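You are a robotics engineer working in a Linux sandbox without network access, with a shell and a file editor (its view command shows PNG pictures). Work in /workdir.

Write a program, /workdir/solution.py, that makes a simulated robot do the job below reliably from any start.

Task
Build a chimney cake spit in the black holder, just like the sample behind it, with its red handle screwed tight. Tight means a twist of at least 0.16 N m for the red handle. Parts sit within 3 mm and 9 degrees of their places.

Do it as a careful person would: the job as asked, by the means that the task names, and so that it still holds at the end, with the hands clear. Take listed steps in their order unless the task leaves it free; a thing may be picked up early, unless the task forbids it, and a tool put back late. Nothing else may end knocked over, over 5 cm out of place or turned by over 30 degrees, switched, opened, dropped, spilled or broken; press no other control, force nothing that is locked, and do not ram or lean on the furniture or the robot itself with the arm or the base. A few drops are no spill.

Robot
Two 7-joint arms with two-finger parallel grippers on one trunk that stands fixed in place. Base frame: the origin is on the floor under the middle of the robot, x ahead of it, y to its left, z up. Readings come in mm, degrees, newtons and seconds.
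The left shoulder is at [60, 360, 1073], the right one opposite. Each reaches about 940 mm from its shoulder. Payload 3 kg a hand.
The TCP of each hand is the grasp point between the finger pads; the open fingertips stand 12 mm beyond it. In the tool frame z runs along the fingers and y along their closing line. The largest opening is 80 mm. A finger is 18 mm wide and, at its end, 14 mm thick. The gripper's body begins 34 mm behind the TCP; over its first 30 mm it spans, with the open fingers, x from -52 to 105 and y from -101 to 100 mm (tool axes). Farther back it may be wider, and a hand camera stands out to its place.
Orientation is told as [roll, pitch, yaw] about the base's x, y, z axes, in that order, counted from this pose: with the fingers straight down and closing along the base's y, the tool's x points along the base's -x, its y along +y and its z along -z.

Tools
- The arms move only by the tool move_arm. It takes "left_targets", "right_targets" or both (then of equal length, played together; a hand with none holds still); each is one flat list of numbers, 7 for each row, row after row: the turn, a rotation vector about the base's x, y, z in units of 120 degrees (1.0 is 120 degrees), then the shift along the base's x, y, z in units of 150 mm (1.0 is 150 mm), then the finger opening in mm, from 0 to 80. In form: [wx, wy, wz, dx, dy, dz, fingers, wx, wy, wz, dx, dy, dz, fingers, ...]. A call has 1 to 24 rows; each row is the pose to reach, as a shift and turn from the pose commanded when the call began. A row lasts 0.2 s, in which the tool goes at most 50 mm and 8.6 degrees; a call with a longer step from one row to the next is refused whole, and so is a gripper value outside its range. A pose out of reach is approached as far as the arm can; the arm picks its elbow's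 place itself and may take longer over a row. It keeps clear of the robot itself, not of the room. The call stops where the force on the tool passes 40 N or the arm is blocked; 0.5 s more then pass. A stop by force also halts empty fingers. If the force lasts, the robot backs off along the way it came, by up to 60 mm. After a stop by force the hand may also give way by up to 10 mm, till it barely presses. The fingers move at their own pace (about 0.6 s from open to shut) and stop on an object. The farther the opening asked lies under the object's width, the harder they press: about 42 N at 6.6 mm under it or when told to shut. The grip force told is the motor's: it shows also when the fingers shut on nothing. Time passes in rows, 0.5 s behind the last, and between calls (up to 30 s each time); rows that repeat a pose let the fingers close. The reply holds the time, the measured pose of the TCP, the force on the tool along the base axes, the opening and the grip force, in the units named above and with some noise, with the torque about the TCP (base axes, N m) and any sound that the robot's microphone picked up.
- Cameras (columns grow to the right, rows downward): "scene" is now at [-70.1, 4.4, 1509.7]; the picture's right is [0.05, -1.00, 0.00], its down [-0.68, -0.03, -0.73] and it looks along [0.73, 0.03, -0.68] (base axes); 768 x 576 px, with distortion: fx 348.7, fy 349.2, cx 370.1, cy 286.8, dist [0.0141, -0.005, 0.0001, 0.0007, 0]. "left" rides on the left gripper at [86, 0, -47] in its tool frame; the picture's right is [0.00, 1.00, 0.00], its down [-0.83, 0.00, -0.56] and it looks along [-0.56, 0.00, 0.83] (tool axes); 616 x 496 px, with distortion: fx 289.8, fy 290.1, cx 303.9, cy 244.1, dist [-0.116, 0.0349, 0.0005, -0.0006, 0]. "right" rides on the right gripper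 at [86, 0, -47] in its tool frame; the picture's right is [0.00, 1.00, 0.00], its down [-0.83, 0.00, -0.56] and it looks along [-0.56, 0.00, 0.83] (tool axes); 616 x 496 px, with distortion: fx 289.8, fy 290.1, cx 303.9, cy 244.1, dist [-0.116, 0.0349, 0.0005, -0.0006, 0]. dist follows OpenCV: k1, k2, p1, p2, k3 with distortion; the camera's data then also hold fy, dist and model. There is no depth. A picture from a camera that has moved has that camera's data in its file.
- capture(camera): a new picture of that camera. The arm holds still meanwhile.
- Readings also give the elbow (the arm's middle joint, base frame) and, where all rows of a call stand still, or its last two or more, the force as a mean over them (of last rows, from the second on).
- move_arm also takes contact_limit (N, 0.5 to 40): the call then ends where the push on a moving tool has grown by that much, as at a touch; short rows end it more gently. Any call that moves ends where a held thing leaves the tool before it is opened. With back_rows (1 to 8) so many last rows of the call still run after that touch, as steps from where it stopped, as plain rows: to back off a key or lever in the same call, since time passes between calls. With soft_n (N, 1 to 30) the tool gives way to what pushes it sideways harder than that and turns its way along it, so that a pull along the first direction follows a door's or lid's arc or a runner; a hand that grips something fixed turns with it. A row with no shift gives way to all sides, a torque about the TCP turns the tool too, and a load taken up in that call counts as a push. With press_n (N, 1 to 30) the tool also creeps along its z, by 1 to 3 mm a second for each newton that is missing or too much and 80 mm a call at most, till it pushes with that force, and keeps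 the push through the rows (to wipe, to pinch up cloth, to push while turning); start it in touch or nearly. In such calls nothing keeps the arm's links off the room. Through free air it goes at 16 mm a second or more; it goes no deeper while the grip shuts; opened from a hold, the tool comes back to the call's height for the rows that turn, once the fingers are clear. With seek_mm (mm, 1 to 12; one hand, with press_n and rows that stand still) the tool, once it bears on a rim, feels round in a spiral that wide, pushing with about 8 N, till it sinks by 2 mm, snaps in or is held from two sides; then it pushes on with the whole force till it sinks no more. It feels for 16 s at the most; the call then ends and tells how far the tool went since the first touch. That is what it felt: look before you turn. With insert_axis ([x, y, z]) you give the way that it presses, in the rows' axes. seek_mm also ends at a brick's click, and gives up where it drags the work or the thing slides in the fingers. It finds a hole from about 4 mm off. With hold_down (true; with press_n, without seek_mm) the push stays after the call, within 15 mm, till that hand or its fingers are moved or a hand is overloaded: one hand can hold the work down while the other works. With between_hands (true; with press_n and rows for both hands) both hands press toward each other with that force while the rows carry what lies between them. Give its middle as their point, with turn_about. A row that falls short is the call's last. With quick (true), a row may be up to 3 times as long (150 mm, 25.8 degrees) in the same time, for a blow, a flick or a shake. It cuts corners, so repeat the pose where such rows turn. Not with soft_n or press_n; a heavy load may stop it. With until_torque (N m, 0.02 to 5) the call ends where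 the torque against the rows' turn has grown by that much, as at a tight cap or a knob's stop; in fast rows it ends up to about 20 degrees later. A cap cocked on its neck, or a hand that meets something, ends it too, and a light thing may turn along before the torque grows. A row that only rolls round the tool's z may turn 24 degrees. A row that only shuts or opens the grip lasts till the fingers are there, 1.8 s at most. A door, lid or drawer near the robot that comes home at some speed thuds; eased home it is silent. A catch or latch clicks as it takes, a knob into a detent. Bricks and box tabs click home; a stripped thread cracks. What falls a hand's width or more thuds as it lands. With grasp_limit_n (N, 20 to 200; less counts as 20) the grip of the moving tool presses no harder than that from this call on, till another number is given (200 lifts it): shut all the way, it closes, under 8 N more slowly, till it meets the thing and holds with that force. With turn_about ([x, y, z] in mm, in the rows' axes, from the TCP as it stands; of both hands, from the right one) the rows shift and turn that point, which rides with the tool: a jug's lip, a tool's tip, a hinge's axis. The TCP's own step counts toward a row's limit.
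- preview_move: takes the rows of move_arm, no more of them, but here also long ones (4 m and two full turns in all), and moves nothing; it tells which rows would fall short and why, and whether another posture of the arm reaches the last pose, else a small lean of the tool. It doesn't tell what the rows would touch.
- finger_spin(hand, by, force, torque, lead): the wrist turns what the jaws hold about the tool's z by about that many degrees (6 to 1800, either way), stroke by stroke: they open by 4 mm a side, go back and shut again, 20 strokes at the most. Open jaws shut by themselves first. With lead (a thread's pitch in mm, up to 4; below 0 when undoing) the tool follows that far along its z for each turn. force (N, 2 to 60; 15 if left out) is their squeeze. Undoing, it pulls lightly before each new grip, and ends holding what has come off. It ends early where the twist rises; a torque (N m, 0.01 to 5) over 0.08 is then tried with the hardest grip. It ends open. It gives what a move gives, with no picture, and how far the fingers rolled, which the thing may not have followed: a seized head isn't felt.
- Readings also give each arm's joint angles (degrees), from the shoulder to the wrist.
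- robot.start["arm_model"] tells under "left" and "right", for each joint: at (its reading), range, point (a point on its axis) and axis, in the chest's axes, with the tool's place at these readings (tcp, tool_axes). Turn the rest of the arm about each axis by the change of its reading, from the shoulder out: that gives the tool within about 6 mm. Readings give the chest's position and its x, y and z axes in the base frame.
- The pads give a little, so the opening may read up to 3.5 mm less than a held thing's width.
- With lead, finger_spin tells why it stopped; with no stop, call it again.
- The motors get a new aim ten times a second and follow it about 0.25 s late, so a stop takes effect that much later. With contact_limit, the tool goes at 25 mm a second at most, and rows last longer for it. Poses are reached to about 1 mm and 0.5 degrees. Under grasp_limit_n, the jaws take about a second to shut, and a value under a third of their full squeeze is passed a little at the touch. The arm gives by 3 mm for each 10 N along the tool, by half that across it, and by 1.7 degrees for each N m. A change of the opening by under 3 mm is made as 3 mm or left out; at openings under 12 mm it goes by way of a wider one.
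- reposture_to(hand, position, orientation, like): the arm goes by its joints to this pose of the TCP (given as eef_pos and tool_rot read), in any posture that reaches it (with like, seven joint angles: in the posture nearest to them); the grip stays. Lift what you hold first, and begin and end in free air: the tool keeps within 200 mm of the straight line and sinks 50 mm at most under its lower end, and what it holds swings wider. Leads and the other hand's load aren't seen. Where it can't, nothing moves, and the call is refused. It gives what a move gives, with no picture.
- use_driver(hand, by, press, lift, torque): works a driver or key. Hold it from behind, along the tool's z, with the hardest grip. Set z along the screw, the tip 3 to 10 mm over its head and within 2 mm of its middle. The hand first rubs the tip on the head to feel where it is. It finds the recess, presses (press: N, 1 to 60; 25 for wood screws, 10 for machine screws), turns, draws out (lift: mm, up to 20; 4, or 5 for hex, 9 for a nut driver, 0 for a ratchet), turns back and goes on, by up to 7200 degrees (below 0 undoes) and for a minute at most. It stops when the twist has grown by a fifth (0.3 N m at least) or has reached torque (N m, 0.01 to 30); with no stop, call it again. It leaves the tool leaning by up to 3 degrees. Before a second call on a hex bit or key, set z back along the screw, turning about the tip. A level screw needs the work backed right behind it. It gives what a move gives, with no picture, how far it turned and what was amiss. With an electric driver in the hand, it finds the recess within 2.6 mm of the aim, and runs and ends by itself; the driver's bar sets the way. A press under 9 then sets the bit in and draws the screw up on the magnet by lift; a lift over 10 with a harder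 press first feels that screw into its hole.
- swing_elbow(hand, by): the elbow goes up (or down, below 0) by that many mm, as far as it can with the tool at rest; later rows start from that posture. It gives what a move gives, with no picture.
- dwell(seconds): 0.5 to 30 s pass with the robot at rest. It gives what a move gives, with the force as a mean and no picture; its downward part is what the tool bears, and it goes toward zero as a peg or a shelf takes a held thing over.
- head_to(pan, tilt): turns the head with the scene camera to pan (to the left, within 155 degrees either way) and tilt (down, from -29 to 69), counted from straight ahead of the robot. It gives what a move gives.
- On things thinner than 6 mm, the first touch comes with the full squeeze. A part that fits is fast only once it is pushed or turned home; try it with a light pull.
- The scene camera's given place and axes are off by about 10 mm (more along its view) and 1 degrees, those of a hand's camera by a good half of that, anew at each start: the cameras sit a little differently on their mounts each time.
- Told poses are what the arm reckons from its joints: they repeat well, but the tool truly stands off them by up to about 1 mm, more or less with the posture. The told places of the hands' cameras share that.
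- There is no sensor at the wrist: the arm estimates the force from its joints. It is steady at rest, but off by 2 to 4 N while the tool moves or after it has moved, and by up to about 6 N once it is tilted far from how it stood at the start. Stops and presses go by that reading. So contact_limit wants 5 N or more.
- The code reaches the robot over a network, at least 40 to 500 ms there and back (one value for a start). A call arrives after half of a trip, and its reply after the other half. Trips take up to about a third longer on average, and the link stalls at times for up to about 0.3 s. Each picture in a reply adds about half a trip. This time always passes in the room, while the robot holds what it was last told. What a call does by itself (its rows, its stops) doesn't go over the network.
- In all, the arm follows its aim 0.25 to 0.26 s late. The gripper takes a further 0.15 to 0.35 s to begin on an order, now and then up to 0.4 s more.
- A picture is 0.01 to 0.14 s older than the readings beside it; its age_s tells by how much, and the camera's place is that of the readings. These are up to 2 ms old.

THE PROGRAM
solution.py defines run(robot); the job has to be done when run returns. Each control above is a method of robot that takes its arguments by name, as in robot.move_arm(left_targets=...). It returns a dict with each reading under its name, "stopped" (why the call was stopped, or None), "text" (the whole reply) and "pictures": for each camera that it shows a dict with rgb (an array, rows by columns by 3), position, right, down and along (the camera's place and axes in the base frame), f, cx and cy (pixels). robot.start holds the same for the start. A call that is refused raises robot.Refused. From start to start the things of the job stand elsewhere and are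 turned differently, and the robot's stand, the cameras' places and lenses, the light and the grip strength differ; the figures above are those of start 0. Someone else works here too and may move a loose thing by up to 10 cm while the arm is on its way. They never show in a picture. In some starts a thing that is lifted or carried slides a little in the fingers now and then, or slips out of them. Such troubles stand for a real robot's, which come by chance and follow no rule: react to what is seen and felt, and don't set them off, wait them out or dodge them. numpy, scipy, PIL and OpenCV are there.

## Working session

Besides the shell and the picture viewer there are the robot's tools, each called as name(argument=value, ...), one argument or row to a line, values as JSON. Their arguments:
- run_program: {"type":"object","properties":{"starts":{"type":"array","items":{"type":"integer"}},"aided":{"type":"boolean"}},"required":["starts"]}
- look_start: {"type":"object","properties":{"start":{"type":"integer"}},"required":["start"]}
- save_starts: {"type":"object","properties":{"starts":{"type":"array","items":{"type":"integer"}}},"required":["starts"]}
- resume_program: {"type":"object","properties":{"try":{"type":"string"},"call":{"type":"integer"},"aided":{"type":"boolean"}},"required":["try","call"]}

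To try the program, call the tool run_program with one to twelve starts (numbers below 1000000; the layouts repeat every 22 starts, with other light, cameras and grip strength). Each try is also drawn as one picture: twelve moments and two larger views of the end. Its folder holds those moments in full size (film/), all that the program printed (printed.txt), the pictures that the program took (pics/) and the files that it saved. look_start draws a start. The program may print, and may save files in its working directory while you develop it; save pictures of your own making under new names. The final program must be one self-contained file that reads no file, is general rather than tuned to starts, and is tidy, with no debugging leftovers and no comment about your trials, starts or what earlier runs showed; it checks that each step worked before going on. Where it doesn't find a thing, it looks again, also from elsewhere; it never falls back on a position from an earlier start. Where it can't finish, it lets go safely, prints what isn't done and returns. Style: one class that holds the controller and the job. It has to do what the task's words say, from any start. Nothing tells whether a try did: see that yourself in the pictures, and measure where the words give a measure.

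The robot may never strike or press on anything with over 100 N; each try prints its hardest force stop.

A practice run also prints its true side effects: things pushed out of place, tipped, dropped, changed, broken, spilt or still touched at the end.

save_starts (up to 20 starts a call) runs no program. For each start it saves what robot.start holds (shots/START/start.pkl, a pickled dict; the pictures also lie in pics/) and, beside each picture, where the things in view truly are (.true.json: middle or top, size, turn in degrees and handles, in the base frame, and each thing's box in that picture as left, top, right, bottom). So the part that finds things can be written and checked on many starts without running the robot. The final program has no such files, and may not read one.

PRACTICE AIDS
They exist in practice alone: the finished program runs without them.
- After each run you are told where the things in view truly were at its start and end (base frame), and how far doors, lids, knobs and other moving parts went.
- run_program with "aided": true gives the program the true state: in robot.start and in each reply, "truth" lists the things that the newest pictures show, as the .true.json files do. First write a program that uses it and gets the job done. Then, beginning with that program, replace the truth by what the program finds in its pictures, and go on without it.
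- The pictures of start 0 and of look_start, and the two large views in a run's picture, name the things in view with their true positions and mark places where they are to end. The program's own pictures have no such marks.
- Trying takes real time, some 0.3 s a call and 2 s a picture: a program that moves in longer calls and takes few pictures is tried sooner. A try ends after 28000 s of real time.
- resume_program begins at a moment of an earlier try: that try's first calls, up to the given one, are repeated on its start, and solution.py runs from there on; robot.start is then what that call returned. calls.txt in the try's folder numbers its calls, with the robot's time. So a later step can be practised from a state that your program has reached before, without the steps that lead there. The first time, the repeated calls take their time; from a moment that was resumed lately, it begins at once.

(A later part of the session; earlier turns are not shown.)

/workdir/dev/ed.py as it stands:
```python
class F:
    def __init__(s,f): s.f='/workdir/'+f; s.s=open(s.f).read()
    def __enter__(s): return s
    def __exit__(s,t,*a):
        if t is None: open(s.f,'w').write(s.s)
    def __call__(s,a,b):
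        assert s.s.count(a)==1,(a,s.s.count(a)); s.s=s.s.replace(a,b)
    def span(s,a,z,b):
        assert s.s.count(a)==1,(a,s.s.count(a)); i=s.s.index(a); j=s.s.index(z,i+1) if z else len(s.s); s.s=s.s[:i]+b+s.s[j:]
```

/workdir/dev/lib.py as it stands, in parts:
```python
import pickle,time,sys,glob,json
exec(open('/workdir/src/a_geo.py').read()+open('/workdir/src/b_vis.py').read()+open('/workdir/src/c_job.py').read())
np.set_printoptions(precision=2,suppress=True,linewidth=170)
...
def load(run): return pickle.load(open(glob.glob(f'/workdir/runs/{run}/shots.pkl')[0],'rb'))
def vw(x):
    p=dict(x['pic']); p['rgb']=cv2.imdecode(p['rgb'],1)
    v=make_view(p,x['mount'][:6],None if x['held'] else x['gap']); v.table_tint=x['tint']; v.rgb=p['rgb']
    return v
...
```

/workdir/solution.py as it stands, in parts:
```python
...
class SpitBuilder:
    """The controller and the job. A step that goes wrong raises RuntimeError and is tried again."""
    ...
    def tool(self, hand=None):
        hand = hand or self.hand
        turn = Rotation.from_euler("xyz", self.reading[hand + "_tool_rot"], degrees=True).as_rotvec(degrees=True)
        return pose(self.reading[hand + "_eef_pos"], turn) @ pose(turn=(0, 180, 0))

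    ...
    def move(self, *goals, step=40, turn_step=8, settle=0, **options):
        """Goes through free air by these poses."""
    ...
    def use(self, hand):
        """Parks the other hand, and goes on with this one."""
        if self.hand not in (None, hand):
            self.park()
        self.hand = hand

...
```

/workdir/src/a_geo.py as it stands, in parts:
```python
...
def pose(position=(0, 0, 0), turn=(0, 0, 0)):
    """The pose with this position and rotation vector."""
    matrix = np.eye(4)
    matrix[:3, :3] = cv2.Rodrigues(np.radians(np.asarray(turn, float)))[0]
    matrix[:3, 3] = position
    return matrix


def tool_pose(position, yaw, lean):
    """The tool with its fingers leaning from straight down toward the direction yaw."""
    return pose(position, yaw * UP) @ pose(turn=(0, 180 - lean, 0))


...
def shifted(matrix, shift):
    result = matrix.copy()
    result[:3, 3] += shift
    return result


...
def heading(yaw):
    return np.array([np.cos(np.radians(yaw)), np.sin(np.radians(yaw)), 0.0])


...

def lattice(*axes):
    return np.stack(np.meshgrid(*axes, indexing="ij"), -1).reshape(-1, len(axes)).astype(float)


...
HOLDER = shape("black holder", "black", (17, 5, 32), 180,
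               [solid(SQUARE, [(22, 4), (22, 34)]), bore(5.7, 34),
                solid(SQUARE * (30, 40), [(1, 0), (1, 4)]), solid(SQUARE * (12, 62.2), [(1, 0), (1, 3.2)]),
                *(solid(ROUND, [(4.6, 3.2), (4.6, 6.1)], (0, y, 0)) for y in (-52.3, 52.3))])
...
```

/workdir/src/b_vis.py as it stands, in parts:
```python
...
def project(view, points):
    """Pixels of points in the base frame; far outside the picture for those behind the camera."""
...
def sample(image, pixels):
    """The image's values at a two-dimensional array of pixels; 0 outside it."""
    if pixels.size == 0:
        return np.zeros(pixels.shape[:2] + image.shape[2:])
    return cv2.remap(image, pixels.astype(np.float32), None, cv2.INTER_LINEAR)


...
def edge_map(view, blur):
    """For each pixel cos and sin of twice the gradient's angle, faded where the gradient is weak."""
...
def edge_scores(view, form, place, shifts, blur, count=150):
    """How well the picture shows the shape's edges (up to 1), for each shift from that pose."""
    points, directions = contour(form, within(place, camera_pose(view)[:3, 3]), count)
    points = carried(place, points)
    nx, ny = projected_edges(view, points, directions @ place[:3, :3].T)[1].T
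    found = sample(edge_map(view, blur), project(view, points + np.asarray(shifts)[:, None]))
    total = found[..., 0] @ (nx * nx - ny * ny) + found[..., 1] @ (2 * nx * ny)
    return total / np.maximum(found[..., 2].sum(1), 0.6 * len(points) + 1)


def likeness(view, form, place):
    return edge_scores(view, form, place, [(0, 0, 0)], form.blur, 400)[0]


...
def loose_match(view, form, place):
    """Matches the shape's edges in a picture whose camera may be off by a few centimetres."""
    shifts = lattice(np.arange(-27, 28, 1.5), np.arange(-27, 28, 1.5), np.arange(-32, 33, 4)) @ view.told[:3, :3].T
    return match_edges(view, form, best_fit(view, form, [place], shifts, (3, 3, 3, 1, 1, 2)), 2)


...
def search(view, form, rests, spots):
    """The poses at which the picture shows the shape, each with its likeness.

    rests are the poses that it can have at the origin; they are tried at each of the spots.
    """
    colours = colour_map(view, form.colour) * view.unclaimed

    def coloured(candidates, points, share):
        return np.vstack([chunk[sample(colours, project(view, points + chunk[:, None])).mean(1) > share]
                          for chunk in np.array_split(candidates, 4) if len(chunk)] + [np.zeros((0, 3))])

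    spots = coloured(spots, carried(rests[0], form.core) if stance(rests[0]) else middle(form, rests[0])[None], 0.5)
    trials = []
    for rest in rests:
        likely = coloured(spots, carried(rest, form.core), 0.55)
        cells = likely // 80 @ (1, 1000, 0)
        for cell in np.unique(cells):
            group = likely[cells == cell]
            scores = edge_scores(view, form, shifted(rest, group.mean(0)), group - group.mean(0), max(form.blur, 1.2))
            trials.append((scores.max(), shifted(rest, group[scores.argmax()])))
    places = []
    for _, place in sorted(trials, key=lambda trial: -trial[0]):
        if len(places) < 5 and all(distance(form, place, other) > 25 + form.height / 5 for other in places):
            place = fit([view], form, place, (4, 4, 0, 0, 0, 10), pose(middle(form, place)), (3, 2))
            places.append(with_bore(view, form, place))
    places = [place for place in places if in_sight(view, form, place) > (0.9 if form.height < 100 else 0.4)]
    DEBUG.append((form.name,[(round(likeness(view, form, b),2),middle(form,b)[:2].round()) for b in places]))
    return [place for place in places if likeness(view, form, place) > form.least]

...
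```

run_program(
  starts=[23,24,25,27,29,36,37,38,39,40,41,42],
  aided=true,
)

```text
start 23: the program ran to its end; ended at 547 s after 270 calls; force stops 0; side effects: none; picture: runs/026_start23/film.png
truly, at the start (base frame, mm): square spindle middle [825.0, -134.0, 852.0], turned -124.0 degrees; brass cog middle [674.0, 93.0, 749.0], turned -74.0 degrees; wooden roller middle [801.0, 110.0, 771.0], turned -109.0 degrees; guard disc middle [643.0, -44.0, 747.0], turned -83.0 degrees; wooden roller middle [801.0, 296.0, 771.0], turned -134.0 degrees; guard disc middle [662.0, 292.0, 747.0], turned -101.0 degrees; red handle middle [734.0, -215.0, 777.0], turned -76.0 degrees; spindle block middle [825.0, -134.0, 755.0], turned -124.0 degrees; sample spit middle [951.0, 229.0, 886.0], turned -72.0 degrees
truly, at the end (base frame, mm): square spindle middle [770.0, 0.0, 856.0], turned -91.0 degrees; brass cog middle [770.0, 0.0, 788.0], turned -1.0 degrees; wooden roller middle [770.0, 0.0, 828.0], turned -91.0 degrees; guard disc middle [770.0, 0.0, 942.0], turned -87.0 degrees; wooden roller middle [770.0, 0.0, 904.0], turned 178.0 degrees; guard disc middle [770.0, 0.0, 866.0], turned -91.0 degrees; red handle middle [770.0, 0.0, 987.0], turned -71.0 degrees
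249.9 take failed guard disc [-51.3 -26.9 0.3] yaw -1 tilt 0/0
clock 547.0 feels 33

start 24: the program did not end by itself; ended at 37 s after 16 calls; force stops 0; side effects: none; picture: runs/026_start24/film.png
truly, at the start (base frame, mm): square spindle middle [914.0, -185.0, 852.0], turned -113.0 degrees; brass cog middle [671.0, 90.0, 749.0], turned -62.0 degrees; wooden roller middle [809.0, 108.0, 771.0], turned -56.0 degrees; guard disc middle [721.0, -208.0, 747.0], turned -49.0 degrees; wooden roller middle [792.0, 209.0, 771.0], turned -85.0 degrees; guard disc middle [601.0, 205.0, 747.0], turned -98.0 degrees; red handle middle [603.0, -166.0, 777.0], turned -120.0 degrees; spindle block middle [914.0, -185.0, 755.0], turned -113.0 degrees
truly, at the end (base frame, mm): square spindle middle [914.0, -185.0, 852.0], turned -113.0 degrees; brass cog middle [671.0, 90.0, 749.0], turned -62.0 degrees; wooden roller middle [809.0, 108.0, 771.0], turned -56.0 degrees; guard disc middle [721.0, -208.0, 747.0], turned -49.0 degrees; wooden roller middle [792.0, 209.0, 771.0], turned -85.0 degrees; guard disc middle [601.0, 205.0, 747.0], turned -98.0 degrees; red handle middle [603.0, -166.0, 777.0], turned -120.0 degrees; spindle block middle [914.0, -185.0, 755.0], turned -113.0 degrees; sample spit middle [952.0, 241.0, 886.0], turned -118.0 degrees

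start 25: the program did not end by itself; ended at 38 s after 16 calls; force stops 0; side effects: none; picture: runs/026_start25/film.png
truly, at the start (base frame, mm): square spindle middle [895.0, -130.0, 852.0], turned -119.0 degrees; brass cog middle [633.0, 85.0, 749.0], turned -99.0 degrees; wooden roller middle [823.0, 136.0, 771.0], turned -43.0 degrees; guard disc middle [755.0, -139.0, 747.0], turned -87.0 degrees; wooden roller middle [851.0, 234.0, 771.0], turned -150.0 degrees; guard disc middle [651.0, 227.0, 747.0], turned -81.0 degrees; red handle middle [718.0, -276.0, 777.0], turned -101.0 degrees
truly, at the end (base frame, mm): square spindle middle [895.0, -130.0, 852.0], turned -119.0 degrees; brass cog middle [633.0, 85.0, 749.0], turned -99.0 degrees; wooden roller middle [823.0, 136.0, 771.0], turned -43.0 degrees; guard disc middle [755.0, -139.0, 747.0], turned -87.0 degrees; wooden roller middle [851.0, 234.0, 771.0], turned -150.0 degrees; guard disc middle [651.0, 227.0, 747.0], turned -81.0 degrees; red handle middle [718.0, -276.0, 777.0], turned -101.0 degrees; spindle block middle [895.0, -130.0, 755.0], turned -119.0 degrees; sample spit middle [1013.0, 139.0, 886.0], turned -84.0 degrees

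start 27: the program did not end by itself; ended at 39 s after 16 calls; force stops 0; side effects: none; picture: runs/026_start27/film.png
truly, at the start (base frame, mm): square spindle middle [815.0, -220.0, 852.0], turned -76.0 degrees; brass cog middle [732.0, 130.0, 749.0], turned -78.0 degrees; wooden roller middle [844.0, 138.0, 771.0], turned -44.0 degrees; guard disc middle [614.0, -84.0, 747.0], turned -67.0 degrees; wooden roller middle [850.0, 280.0, 771.0], turned -117.0 degrees; guard disc middle [713.0, 259.0, 747.0], turned -108.0 degrees; red handle middle [717.0, -199.0, 777.0], turned -74.0 degrees; spindle block middle [815.0, -220.0, 755.0], turned -76.0 degrees
truly, at the end (base frame, mm): square spindle middle [815.0, -220.0, 852.0], turned -76.0 degrees; brass cog middle [732.0, 130.0, 749.0], turned -78.0 degrees; wooden roller middle [844.0, 138.0, 771.0], turned -44.0 degrees; guard disc middle [614.0, -84.0, 747.0], turned -67.0 degrees; wooden roller middle [850.0, 280.0, 771.0], turned -117.0 degrees; guard disc middle [713.0, 259.0, 747.0], turned -108.0 degrees; red handle middle [717.0, -199.0, 777.0], turned -74.0 degrees; spindle block middle [815.0, -220.0, 755.0], turned -76.0 degrees; sample spit middle [1048.0, -1.0, 886.0], turned -105.0 degrees

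start 29: the program ran to its end; ended at 179 s after 77 calls; force stops 0; side effects: none; picture: runs/026_start29/film.png
truly, at the start (base frame, mm): square spindle middle [824.0, -181.0, 852.0], turned -109.0 degrees; brass cog middle [641.0, 60.0, 749.0], turned -85.0 degrees; wooden roller middle [776.0, 126.0, 771.0], turned -71.0 degrees; guard disc middle [654.0, -89.0, 747.0], turned -29.0 degrees; wooden roller middle [883.0, 257.0, 771.0], turned -93.0 degrees; guard disc middle [705.0, 243.0, 747.0], turned -131.0 degrees; red handle middle [730.0, -183.0, 777.0], turned -92.0 degrees; spindle block middle [824.0, -181.0, 755.0], turned -109.0 degrees
truly, at the end (base frame, mm): square spindle middle [770.0, -1.0, 856.0], turned -180.0 degrees; brass cog middle [641.0, 60.0, 749.0], turned -85.0 degrees; wooden roller middle [776.0, 126.0, 771.0], turned -71.0 degrees; guard disc middle [654.0, -89.0, 747.0], turned -29.0 degrees; wooden roller middle [883.0, 257.0, 771.0], turned -93.0 degrees; guard disc middle [705.0, 243.0, 747.0], turned -131.0 degrees; red handle middle [730.0, -183.0, 777.0], turned -92.0 degrees; spindle block middle [824.0, -181.0, 755.0], turned -109.0 degrees; sample spit middle [966.0, 116.0, 886.0], turned -120.0 degrees
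128.9 off [ 22.8 -1.5 -22.8] [ 0.3 -9. -0. ] [46.7, 68.1, -22.9, 45.7, 162.4, -32.9, -123.8] [304.1, -147.9, 1120.1] [-0.2, -1.3, 2.5]
128.9 ERROR the arm fell short in install:square spindle put_on>release
135.1 off [ 113.5 134.3 -155.1] [ 0.5 -34.1 0.9] [44.9, 57.5, -18.4, 58.3, 162.7, -32.3, -129.3] [297.0, -161.0, 1177.0] [0.0, -1.5, 2.3]
135.1 ERROR the arm fell short in install:square spindle survey>travel
140.4 off [ 106.8 127. -148.3] [ 0.5 -32.6 0.8] [44.0, 55.0, -17.0, 60.9, 162.8, -32.8, -130.8] [296.2, -166.2, 1188.9] [-0.2, -0.3, 1.7]
140.4 ERROR the arm fell short in install:square spindle survey>travel
145.7 off [ 100.3 120.1 -141.4] [ 1. -31.3 0.8] [42.9, 52.4, -15.6, 63.8, 163.2, -32.8, -132.2] [294.0, -172.8, 1203.2] [-0.1, -0.9, 3.1]
145.7 ERROR the arm fell short in install:square spindle survey>travel
...
178.6 off [ 72.9 89.4 -115.9] [ 2.1 -27. 1.4] [38.6, 42.3, -10.7, 75.2, 163.7, -32.7, -137.2] [283.0, -202.0, 1251.8] [-1.2, -1.5, 2.0]
178.6 ERROR the arm fell short in survey:right travel
clock 178.6 feels 4

start 36: the program did not end by itself; ended at 37 s after 16 calls; force stops 0; side effects: none; picture: runs/026_start36/film.png
truly, at the start (base frame, mm): square spindle middle [835.0, -232.0, 852.0], turned -98.0 degrees; brass cog middle [602.0, 104.0, 749.0], turned -64.0 degrees; wooden roller middle [739.0, 190.0, 771.0], turned -67.0 degrees; guard disc middle [711.0, -207.0, 747.0], turned -47.0 degrees; wooden roller middle [837.0, 299.0, 771.0], turned -106.0 degrees; guard disc middle [654.0, 264.0, 747.0], turned -113.0 degrees; red handle middle [681.0, -292.0, 777.0], turned -109.0 degrees; spindle block middle [835.0, -232.0, 755.0], turned -98.0 degrees
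truly, at the end (base frame, mm): square spindle middle [835.0, -232.0, 852.0], turned -98.0 degrees; brass cog middle [602.0, 104.0, 749.0], turned -64.0 degrees; wooden roller middle [739.0, 190.0, 771.0], turned -67.0 degrees; guard disc middle [711.0, -207.0, 747.0], turned -47.0 degrees; wooden roller middle [837.0, 299.0, 771.0], turned -106.0 degrees; guard disc middle [654.0, 264.0, 747.0], turned -113.0 degrees; red handle middle [681.0, -292.0, 777.0], turned -109.0 degrees; sample spit middle [924.0, 7.0, 886.0], turned -114.0 degrees; spindle block middle [835.0, -232.0, 755.0], turned -98.0 degrees

start 37: the program did not end by itself; ended at 35 s after 16 calls; force stops 0; side effects: none; picture: runs/026_start37/film.png
truly, at the start (base frame, mm): square spindle middle [826.0, -132.0, 852.0], turned -108.0 degrees; brass cog middle [615.0, 82.0, 749.0], turned -39.0 degrees; wooden roller middle [733.0, 105.0, 771.0], turned -61.0 degrees; guard disc middle [628.0, -112.0, 747.0], turned -88.0 degrees; wooden roller middle [884.0, 281.0, 771.0], turned -122.0 degrees; guard disc middle [720.0, 222.0, 747.0], turned -66.0 degrees; red handle middle [690.0, -187.0, 777.0], turned -102.0 degrees; spindle block middle [826.0, -132.0, 755.0], turned -108.0 degrees
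truly, at the end (base frame, mm): square spindle middle [826.0, -132.0, 852.0], turned -108.0 degrees; brass cog middle [615.0, 82.0, 749.0], turned -39.0 degrees; wooden roller middle [733.0, 105.0, 771.0], turned -61.0 degrees; guard disc middle [628.0, -112.0, 747.0], turned -88.0 degrees; wooden roller middle [884.0, 281.0, 771.0], turned -122.0 degrees; guard disc middle [720.0, 222.0, 747.0], turned -66.0 degrees; red handle middle [690.0, -187.0, 777.0], turned -102.0 degrees; spindle block middle [826.0, -132.0, 755.0], turned -108.0 degrees; sample spit middle [931.0, 37.0, 886.0], turned -66.0 degrees

start 38: the program ran to its end; ended at 172 s after 77 calls; force stops 0; side effects: none; picture: runs/026_start38/film.png
truly, at the start (base frame, mm): square spindle middle [811.0, -175.0, 852.0], turned -62.0 degrees; brass cog middle [626.0, 87.0, 749.0], turned -36.0 degrees; wooden roller middle [777.0, 132.0, 771.0], turned -90.0 degrees; guard disc middle [690.0, -54.0, 747.0], turned -65.0 degrees; wooden roller middle [849.0, 170.0, 771.0], turned -103.0 degrees; guard disc middle [714.0, 227.0, 747.0], turned -81.0 degrees; red handle middle [826.0, -296.0, 777.0], turned -92.0 degrees
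truly, at the end (base frame, mm): square spindle middle [770.0, 0.0, 856.0], turned -90.0 degrees; brass cog middle [626.0, 87.0, 749.0], turned -36.0 degrees; wooden roller middle [777.0, 132.0, 771.0], turned -90.0 degrees; guard disc middle [690.0, -54.0, 747.0], turned -65.0 degrees; wooden roller middle [849.0, 170.0, 771.0], turned -103.0 degrees; guard disc middle [714.0, 227.0, 747.0], turned -81.0 degrees; red handle middle [826.0, -296.0, 777.0], turned -92.0 degrees; spindle block middle [811.0, -175.0, 755.0], turned -62.0 degrees; sample spit middle [1052.0, 146.0, 886.0], turned -63.0 degrees
122.7 off [ 23.6 -1.5 -22.5] [ 0.3 -9.1 0.3] [46.8, 68.2, -22.8, 45.6, 161.8, -33.1, -123.0] [304.0, -147.9, 1120.0] [0.0, -1.9, 0.0]
122.7 ERROR the arm fell short in install:square spindle put_on>release
128.5 off [ 112.8 134.3 -154.4] [ 0.6 -33.9 0.1] [44.7, 57.6, -18.0, 57.9, 162.4, -32.9, -128.5] [297.9, -161.1, 1176.2] [1.1, -1.1, -0.1]
128.5 ERROR the arm fell short in install:square spindle survey>travel
134.1 off [ 101.8 121. -143. ] [ 1.2 -31.8 0.4] [43.3, 52.5, -15.9, 64.1, 162.5, -32.1, -130.9] [293.0, -170.9, 1203.0] [0.0, -0.2, 0.5]
134.1 ERROR the arm fell short in install:square spindle survey>travel
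139.3 off [ 95.8 114. -136.7] [ 1. -30.5 0.3] [42.3, 50.5, -14.7, 66.0, 162.6, -33.0, -132.1] [292.0, -176.9, 1212.0] [0.2, -0.8, 0.2]
139.3 ERROR the arm fell short in install:square spindle survey>travel
...
171.9 off [ 69.7 86. -112.9] [ 2.5 -26.5 1. ] [37.6, 41.1, -9.5, 76.5, 163.5, -32.7, -137.3] [281.0, -207.0, 1258.0] [0.5, 0.2, -0.5]
171.9 ERROR the arm fell short in survey:right travel
clock 171.9 feels 4

start 39: the program ran to its end; ended at 514 s after 245 calls; force stops 0; side effects: none; picture: runs/026_start39/film.png
truly, at the start (base frame, mm): square spindle middle [927.0, -168.0, 852.0], turned -113.0 degrees; brass cog middle [733.0, 164.0, 749.0], turned -53.0 degrees; wooden roller middle [716.0, 75.0, 771.0], turned -89.0 degrees; guard disc middle [637.0, -35.0, 747.0], turned -25.0 degrees; wooden roller middle [849.0, 323.0, 771.0], turned -120.0 degrees; guard disc middle [611.0, 242.0, 747.0], turned -83.0 degrees; red handle middle [650.0, -166.0, 777.0], turned -110.0 degrees; spindle block middle [927.0, -168.0, 755.0], turned -113.0 degrees
truly, at the end (base frame, mm): brass cog middle [770.0, 0.0, 788.0], turned -3.0 degrees; wooden roller middle [770.0, -1.0, 828.0], turned -92.0 degrees; guard disc middle [770.0, 0.0, 942.0], turned -4.0 degrees; wooden roller middle [771.0, 0.0, 904.0], turned 179.0 degrees; guard disc middle [771.0, -1.0, 866.0], turned -92.0 degrees; red handle middle [770.0, -1.0, 987.0], turned -98.0 degrees
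173.6 let go high brass cog 65
clock 514.1 feels 32

start 40: the program did not end by itself; ended at 35 s after 16 calls; force stops 0; side effects: none; picture: runs/026_start40/film.png
truly, at the start (base frame, mm): square spindle middle [863.0, -152.0, 852.0], turned -119.0 degrees; brass cog middle [651.0, 141.0, 749.0], turned -92.0 degrees; wooden roller middle [742.0, 102.0, 771.0], turned -68.0 degrees; guard disc middle [665.0, -125.0, 747.0], turned -26.0 degrees; wooden roller middle [861.0, 311.0, 771.0], turned -130.0 degrees; guard disc middle [709.0, 294.0, 747.0], turned -82.0 degrees; red handle middle [716.0, -335.0, 777.0], turned -70.0 degrees
truly, at the end (base frame, mm): square spindle middle [863.0, -152.0, 852.0], turned -119.0 degrees; brass cog middle [651.0, 141.0, 749.0], turned -92.0 degrees; wooden roller middle [742.0, 102.0, 771.0], turned -68.0 degrees; guard disc middle [665.0, -125.0, 747.0], turned -26.0 degrees; wooden roller middle [861.0, 311.0, 771.0], turned -130.0 degrees; guard disc middle [709.0, 294.0, 747.0], turned -82.0 degrees; red handle middle [716.0, -335.0, 777.0], turned -70.0 degrees; spindle block middle [863.0, -152.0, 755.0], turned -119.0 degrees; sample spit middle [1059.0, 33.0, 886.0], turned -118.0 degrees

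start 41: the program ran to its end; ended at 505 s after 190 calls; force stops 0; side effects: none; picture: runs/026_start41/film.png
truly, at the start (base frame, mm): square spindle middle [845.0, -171.0, 852.0], turned -80.0 degrees; brass cog middle [682.0, 73.0, 749.0], turned -59.0 degrees; wooden roller middle [829.0, 115.0, 771.0], turned -88.0 degrees; guard disc middle [683.0, -63.0, 747.0], turned -50.0 degrees; wooden roller middle [831.0, 208.0, 771.0], turned -155.0 degrees; guard disc middle [688.0, 238.0, 747.0], turned -110.0 degrees; red handle middle [864.0, -306.0, 777.0], turned -81.0 degrees
truly, at the end (base frame, mm): square spindle middle [770.0, 0.0, 856.0], turned -93.0 degrees; brass cog middle [770.0, 0.0, 788.0], turned -93.0 degrees; wooden roller middle [770.0, -1.0, 904.0], turned -93.0 degrees; guard disc middle [938.0, 305.0, 747.0], turned -111.0 degrees; wooden roller middle [770.0, 0.0, 828.0], turned -94.0 degrees; guard disc middle [770.0, -1.0, 866.0], turned -94.0 degrees; red handle middle [864.0, -306.0, 777.0], turned -81.0 degrees; spindle block middle [845.0, -171.0, 755.0], turned -80.0 degrees
405.6 heard: thud
405.6 ERROR the held thing left the tool in install:guard disc put_on>engage>travel
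497.6 ERROR no guard disc is to be seen within reach in install:guard disc pick
504.5 GAVE UP []
clock 504.5 feels 25

start 42: the program ran to its end; ended at 602 s after 248 calls; force stops 0; side effects: none; picture: runs/026_start42/film.png
truly, at the start (base frame, mm): square spindle middle [848.0, -120.0, 852.0], turned -70.0 degrees; brass cog middle [770.0, 91.0, 749.0], turned -94.0 degrees; wooden roller middle [760.0, 188.0, 771.0], turned -84.0 degrees; guard disc middle [639.0, -129.0, 747.0], turned -65.0 degrees; wooden roller middle [808.0, 299.0, 771.0], turned -129.0 degrees; guard disc middle [666.0, 122.0, 747.0], turned -100.0 degrees; red handle middle [797.0, -238.0, 777.0], turned -111.0 degrees
truly, at the end (base frame, mm): square spindle middle [770.0, 0.0, 856.0], turned -92.0 degrees; brass cog middle [770.0, 0.0, 788.0], turned -91.0 degrees; wooden roller middle [770.0, 0.0, 904.0], turned -91.0 degrees; guard disc middle [770.0, 0.0, 866.0], turned -91.0 degrees; wooden roller middle [770.0, 0.0, 828.0], turned -93.0 degrees; guard disc middle [770.0, 0.0, 942.0], turned -95.0 degrees; red handle middle [770.0, 0.0, 987.0], turned -137.0 degrees

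clock 601.6 feels 32
```

```bash
cd /workdir && ls runs/026_start24; cat runs/026_start24/printed.txt | tail -3; tail -2 runs/026_start24/calls.txt | cut -c1-150; free -m; cat /sys/fs/cgroup/memory.max /sys/fs/cgroup/memory.events 2>/dev/null; awk '$1>=85 && $1<130' runs/026_start29/log.txt | tr -s ' '| grep -v stock | cut -c1-150; grep -E 'stock' runs/026_start41/log.txt | tail -8 | tr -s ' '
```

```text
calls.txt
film
film.png
pics
printed.txt
solution.py
15 36.4 s move_arm
16 36.6 s capture
               total        used        free      shared  buff/cache   available
Mem:            3984         329        3492          13         383        3654
Swap:              0           0           0
 87.7 pic 13 [ -2 4 24 118 -6 51 24]
 93.5 -> [769.9 0. 739.9] [-3. -0.6 -4. -0.3 -0. 0.2]
 93.5 install left square spindle 0 0
 93.5 pick left square spindle 0
 93.5 plan left square spindle 0
 93.5 -> right cost 7.9 [ 823.7 -181.2 854.8] y71 l56 turn 0
 93.5 take left rec
 93.5 travel left [ 440. 470. 1069.8] y0 l0
 95.8 travel right [ 797.8 -256.9 884.8] y71 l28
 100.0 close_look right square spindle
 100.0 pic 14 [ 3 43 1 86 36 45 -92]
 100.0 -> squa at [ 824.3 -181.9 744.8] err [ 0.3 -0.9 0.3] yaw 1 tilt 0/0
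 103.8 grasp right square spindle rec
 103.8 feel right [ 824.3 -181.9 854.8] y72 l56
 106.1 -> feel 0.00
 107.3 -> grasp True
 109.1 -> took square spindle 
 109.1 put_on right 0
 109.1 engage right 25 0.90
 109.1 travel right [770.6 0. 918.6] y1 l56
 112.2 sense_grip right
 112.2 pic 15 [ 51 70 -35 44 165 -29 -119]
 112.2 -> 0.68 0.70 0.70 slide [0. 0. 0.] [-0. 0. 0.] squa at [770.4 0.9 808.6] err [-0.6 0.8 0.1] yaw 0 tilt 0/0 NOM [-0.6 0.8 0.1] yaw 0 tilt 0/0
 115.6 feel right [770.6 0. 886.6] y1 l56
 117.4 -> feel 0.00
 121.7 feel right [770.6 0. 877.6] y1 l56
 124.3 -> feel 0.00
 124.3 -> in square spindle [0. 0. 0.]
 124.3 feel right [770.6 0. 857.6] y1 l56
 126.4 -> feel 0.00
 126.4 release right
 128.9 !! off [ 22.8 -1.5 -22.8] [ 0.3 -9. -0. ] [46.7, 68.1, -22.9, 45.7, 162.4, -32.9, -123.8] [304.1, -147.9, 1120.1] [-0.2, -1.3, 2.5]
 128.9 !! ERROR the arm fell short in install:square spindle put_on>release
 128.9 let_go_safely right
 129.9 install right square spindle 0 1
 129.9 survey right right
 129.9 travel right [ 610. -160. 1059.8] y0 l8
 437.1 stock hold[770 1] spit[1022 96] bloc[ 845 -171] hand[ 827 -215] disc[938 307]
 445.8 stock hold[770 1] spit[1022 96] bloc[ 844 -171] hand[ 863 -306] disc^[927 294]
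 452.6 stock hold[770 1] spit[1022 96] bloc[ 844 -171] hand[ 864 -306] disc^[1031 96]
 461.9 stock hold[770 1] spit[1022 96] bloc[ 845 -170] hand[ 864 -306] disc[938 307]
 470.5 stock hold[770 1] spit[1022 96] bloc[ 845 -171] hand[ 865 -306] disc[939 307]
 483.3 stock hold[770 1] spit[1022 96] bloc[ 843 -170] hand[ 862 -305] disc[939 307]
 492.3 stock hold[770 1] spit[1022 96] bloc[ 844 -171] hand[ 864 -306] disc[939 307]
 504.5 stock hold[770 1] spit[1022 96] bloc[ 844 -171] hand[ 863 -306] disc[939 306]
```

```bash
cd /workdir && for d in runs/02[2356]_*; do [ -f $d/log.txt ] && echo ${d#runs/} $(grep -m1 -- '-> right cost\|-> left cost' $d/log.txt | grep -o '\[.*') '|' $(grep -m1 -B1 sense_grip $d/log.txt | head -1 | grep -o 'y.*') $(grep -m1 -A1 sense_grip $d/log.txt | tail -1 | grep -o '\[.*'); done; python3 - <<'E'
import pickle,glob,numpy as np
s=pickle.load(open(glob.glob('/workdir/shots/*/start.pkl')[0],'rb'))
m=s['arm_model']['right']
print({k:v for k,v in m.items() if k!='joints'})
for j in m.get('joints',[]): print(j)
E
```

```text
022_start0 [ 875.8 -103.4 855.3] y15 l56 turn 0 | y0 l56 [ 69 62 -49 95 26 -6 30]
022_start4 [ 845.4 -122.7 855.1] y5 l56 turn 0 | y-0 l56 [ 69 60 -50 96 9 -6 45]
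022_start6 [ 807.7 -238. 875.4] y-11 l56 turn 90 | y0 l56 [ 64 53 -50 94 -41 -2 87]
022_start9 [ 866.6 -187.8 875.6] y-54 l56 turn 90 | y-0 l56 [ 39 42 -16 88 -84 15 109]
023_start10 [ 930.2 -104.1 874.8] y-5 l56 turn 90 | y0 l56 [ 65 54 -50 96 -28 -3 75]
023_start11 [ 807.5 -160.9 874.9] y14 l56 turn 0 | y-0 l56 [ 71 61 -50 95 33 -3 23]
023_start12 [ 914.4 -133.7 854.6] y-2 l56 turn 0 | y-0 l56 [ 68 59 -51 97 -3 -6 56]
023_start13 [ 866. -148.3 876.1] y11 l56 turn 0 | y-0 l56 [ 71 60 -50 96 30 -3 26]
025_start21 [ 912.1 -141.3 874.7] y1 l56 turn 0 | y1 l56 [ 67 56 -50 97 -8 -5 58]
026_start23 [ 823.7 -133.6 875.3] y-35 l56 turn 90 | y-0 l56 [ 37 42 -14 88 -87 16 110]
026_start29 [ 823.7 -181.2 854.8] y71 l56 turn 0 | y1 l56 [ 51 70 -35 44 165 -29 -119]
026_start38 [ 810. -174.8 854.7] y28 l56 turn 0 | y-0 l56 [ 44 66 -9 49 125 -32 -98]
026_start39 [ 925.9 -166.2 875.3] y-23 l56 turn 90 | y-0 l56 [ 58 49 -43 90 -61 2 101]
026_start41 [ 844.6 -169.8 854.8] y10 l56 turn 0 | y0 l56 [ 70 63 -48 93 37 -4 20]
026_start42 [ 846.5 -120.3 874.8] y20 l56 turn 0 | y0 l56 [ 72 62 -51 94 42 -2 16]
{'at': [8.03, -3.11, 4.89, 117.28, 0.27, 65.85, 12.84], 'range': [[-164.0, 164.0], [-99.0, 99.0], [-164.0, 164.0], [6.0, 174.0], [-164.0, 164.0], [-33.0, 179.0], [-209.0, 119.0]], 'point': [[60.0, -360.0, 0.0], [60.0, -360.0, 0.0], [43.0, -362.4, 315.5], [123.3, -344.0, 320.0], [497.8, -258.5, 237.9], [497.8, -258.5, 237.9], [583.5, -239.0, 130.9]], 'axis': [[0.0, 0.0, 1.0], [-0.1398, 0.9902, 0.0], [-0.0538, -0.0076, 0.9985], [-0.2235, 0.9747, -0.0046], [0.8896, 0.2021, -0.4097], [-0.2217, 0.9751, -0.0003], [-0.0006, -0.0004, -1.0]], 'slides': [False, False, False, False, False, False, False], 'tcp': [583.5, -239.1, 30.9], 'tool_axes': [[-1.0, 0.0005, 0.0006], [0.0005, 1.0, -0.0004], [-0.0006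, -0.0004, -1.0]]}
```

```bash
cd /workdir && cat > dev/t11.py <<'E'
exec(open('dev/lib.py').read())
import resource
S=load('026_start23'); t=time.time(); loose_match(vw(S[3]),HOLDER,pose((770,0,740))); print(resource.getrusage(0).ru_maxrss//1024,'MB',time.time()-t)
E
python3 dev/t11.py; python3 - <<'E'
exec(open('dev/ed.py').read())
with F('src/b_vis.py') as f:
    f.span('''    found = sample(edge_map(view, blur)''','''def likeness''','''    scores = []
    for batch in batches(shifts, 300):
        found = sample(edge_map(view, blur), project(view, points + batch[:, None]))
        total = found[..., 0] @ (nx * nx - ny * ny) + found[..., 1] @ (2 * nx * ny)
        scores.append(total / np.maximum(found[..., 2].sum(1), 0.6 * len(points) + 1))
    return np.concatenate(scores)


''')
    f.span('''        return np.vstack([chunk[''','''    spots = coloured''','''        return np.vstack([batch[sample(colours, project(view, points + batch[:, None])).mean(1) > share]
                          for batch in batches(candidates, 4000)])

''')
with F('src/a_geo.py') as f:
    f('''def lattice(''','''def batches(rows, size):
    return np.array_split(np.asarray(rows), len(rows) // size + 1)


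def lattice(''')
E
python3 dev/t11.py; ./mk.sh final; cat >> solution.py <<'E'
def run(robot):
    s=SpitBuilder(robot); s.hand='left'; s.use('right'); J=lambda:[round(s.reading['right_joint angles'][i]) for i in (2,3,4,5)]
    def go(*p,**k):
        try: s.move(*p,**k); return J()
        except RuntimeError as e: return ['X']+J()
    home=tool_pose((610,-160,1060),0,8)
    for tw in (-45,-30,-20,-12,-5,0,5,12,20,30,45):
        y=27+tw; P=lambda z,l:tool_pose((770,0,z),y,l)
        go(P(1025,20)); go(P(943,20),step=10); a=go(P(943,57),turn_step=3); b=go(P(806,57),step=5)
        c=go(shifted(P(851,38),-50*heading(y)),step=15); d=go(home,step=45)
        print(tw,a,b,c,d)
        if 'X' in d: t=s.tool(); print('  esc',go(shifted(t,np.array([500,-250,1080])-t[:3,3])))
        s.reading=robot.reposture_to(hand='right',position=[560,-250,1080],orientation=[0,0,0],like=[12,0,0,125,0,60,12]); s.aim['right']=s.tool()
E
```

```text
854 MB 1.952451229095459
156 MB 0.8021934032440186
```

run_program(
  starts=[2],
  aided=true,
)

```text
start 2: the program ran to its end; ended at 232 s after 89 calls; force stops 0; side effects: none; picture: runs/027_start2/film.png
truly, at the start (base frame, mm): square spindle middle [914.0, -185.0, 852.0], turned -113.0 degrees; brass cog middle [671.0, 90.0, 749.0], turned -62.0 degrees; wooden roller middle [809.0, 108.0, 771.0], turned -56.0 degrees; guard disc middle [721.0, -208.0, 747.0], turned -49.0 degrees; wooden roller middle [792.0, 209.0, 771.0], turned -85.0 degrees; guard disc middle [601.0, 205.0, 747.0], turned -98.0 degrees; red handle middle [603.0, -166.0, 777.0], turned -120.0 degrees; sample spit middle [952.0, 241.0, 886.0], turned -118.0 degrees
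truly, at the end (base frame, mm): square spindle middle [914.0, -185.0, 852.0], turned -113.0 degrees; brass cog middle [671.0, 90.0, 749.0], turned -62.0 degrees; wooden roller middle [809.0, 108.0, 771.0], turned -56.0 degrees; guard disc middle [721.0, -208.0, 747.0], turned -49.0 degrees; wooden roller middle [792.0, 209.0, 771.0], turned -85.0 degrees; guard disc middle [601.0, 205.0, 747.0], turned -98.0 degrees; red handle middle [603.0, -166.0, 777.0], turned -120.0 degrees
-45 [-21, 86, -67, 31] [-28, 78, -66, 25] [-11, 89, -49, 29] [11, 118, -4, 51]
-30 [-47, 92, -52, 4] [-55, 86, -32, -5] [-24, 97, -35, 11] [-1, 118, -4, 51]
-20 [-50, 96, -31, -11] [-54, 89, -18, -18] [-20, 100, -40, 3] [7, 118, -4, 52]
-12 [-39, 98, -20, -18] [-41, 89, -8, -24] [-17, 102, -28, -3] [3, 119, -3, 50]
-5 [-20, 99, -10, -20] [-23, 88, -5, -28] [-9, 104, -19, -6] [-2, 118, -4, 51]
0 [-4, 99, -8, -20] [-5, 89, -5, -28] [-1, 105, -10, -6] [-8, 118, -3, 51]
5 [10, 99, -7, -20] [9, 88, -8, -28] [8, 105, -6, -6] [-10, 118, -3, 51]
12 [30, 99, -2, -17] [29, 89, -8, -24] [18, 104, 2, -4] [-15, 118, -2, 51]
20 [46, 98, 5, -11] [45, 90, -4, -17] [27, 102, 10, 0] [-16, 118, -2, 51]
30 [54, 96, 18, -1] [54, 89, 10, -6] [31, 99, 18, 8] [-14, 119, -2, 51]
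45 [50, 90, 31, 19] [51, 82, 28, 14] [30, 92, 25, 22] [-14, 118, -3, 51]
```

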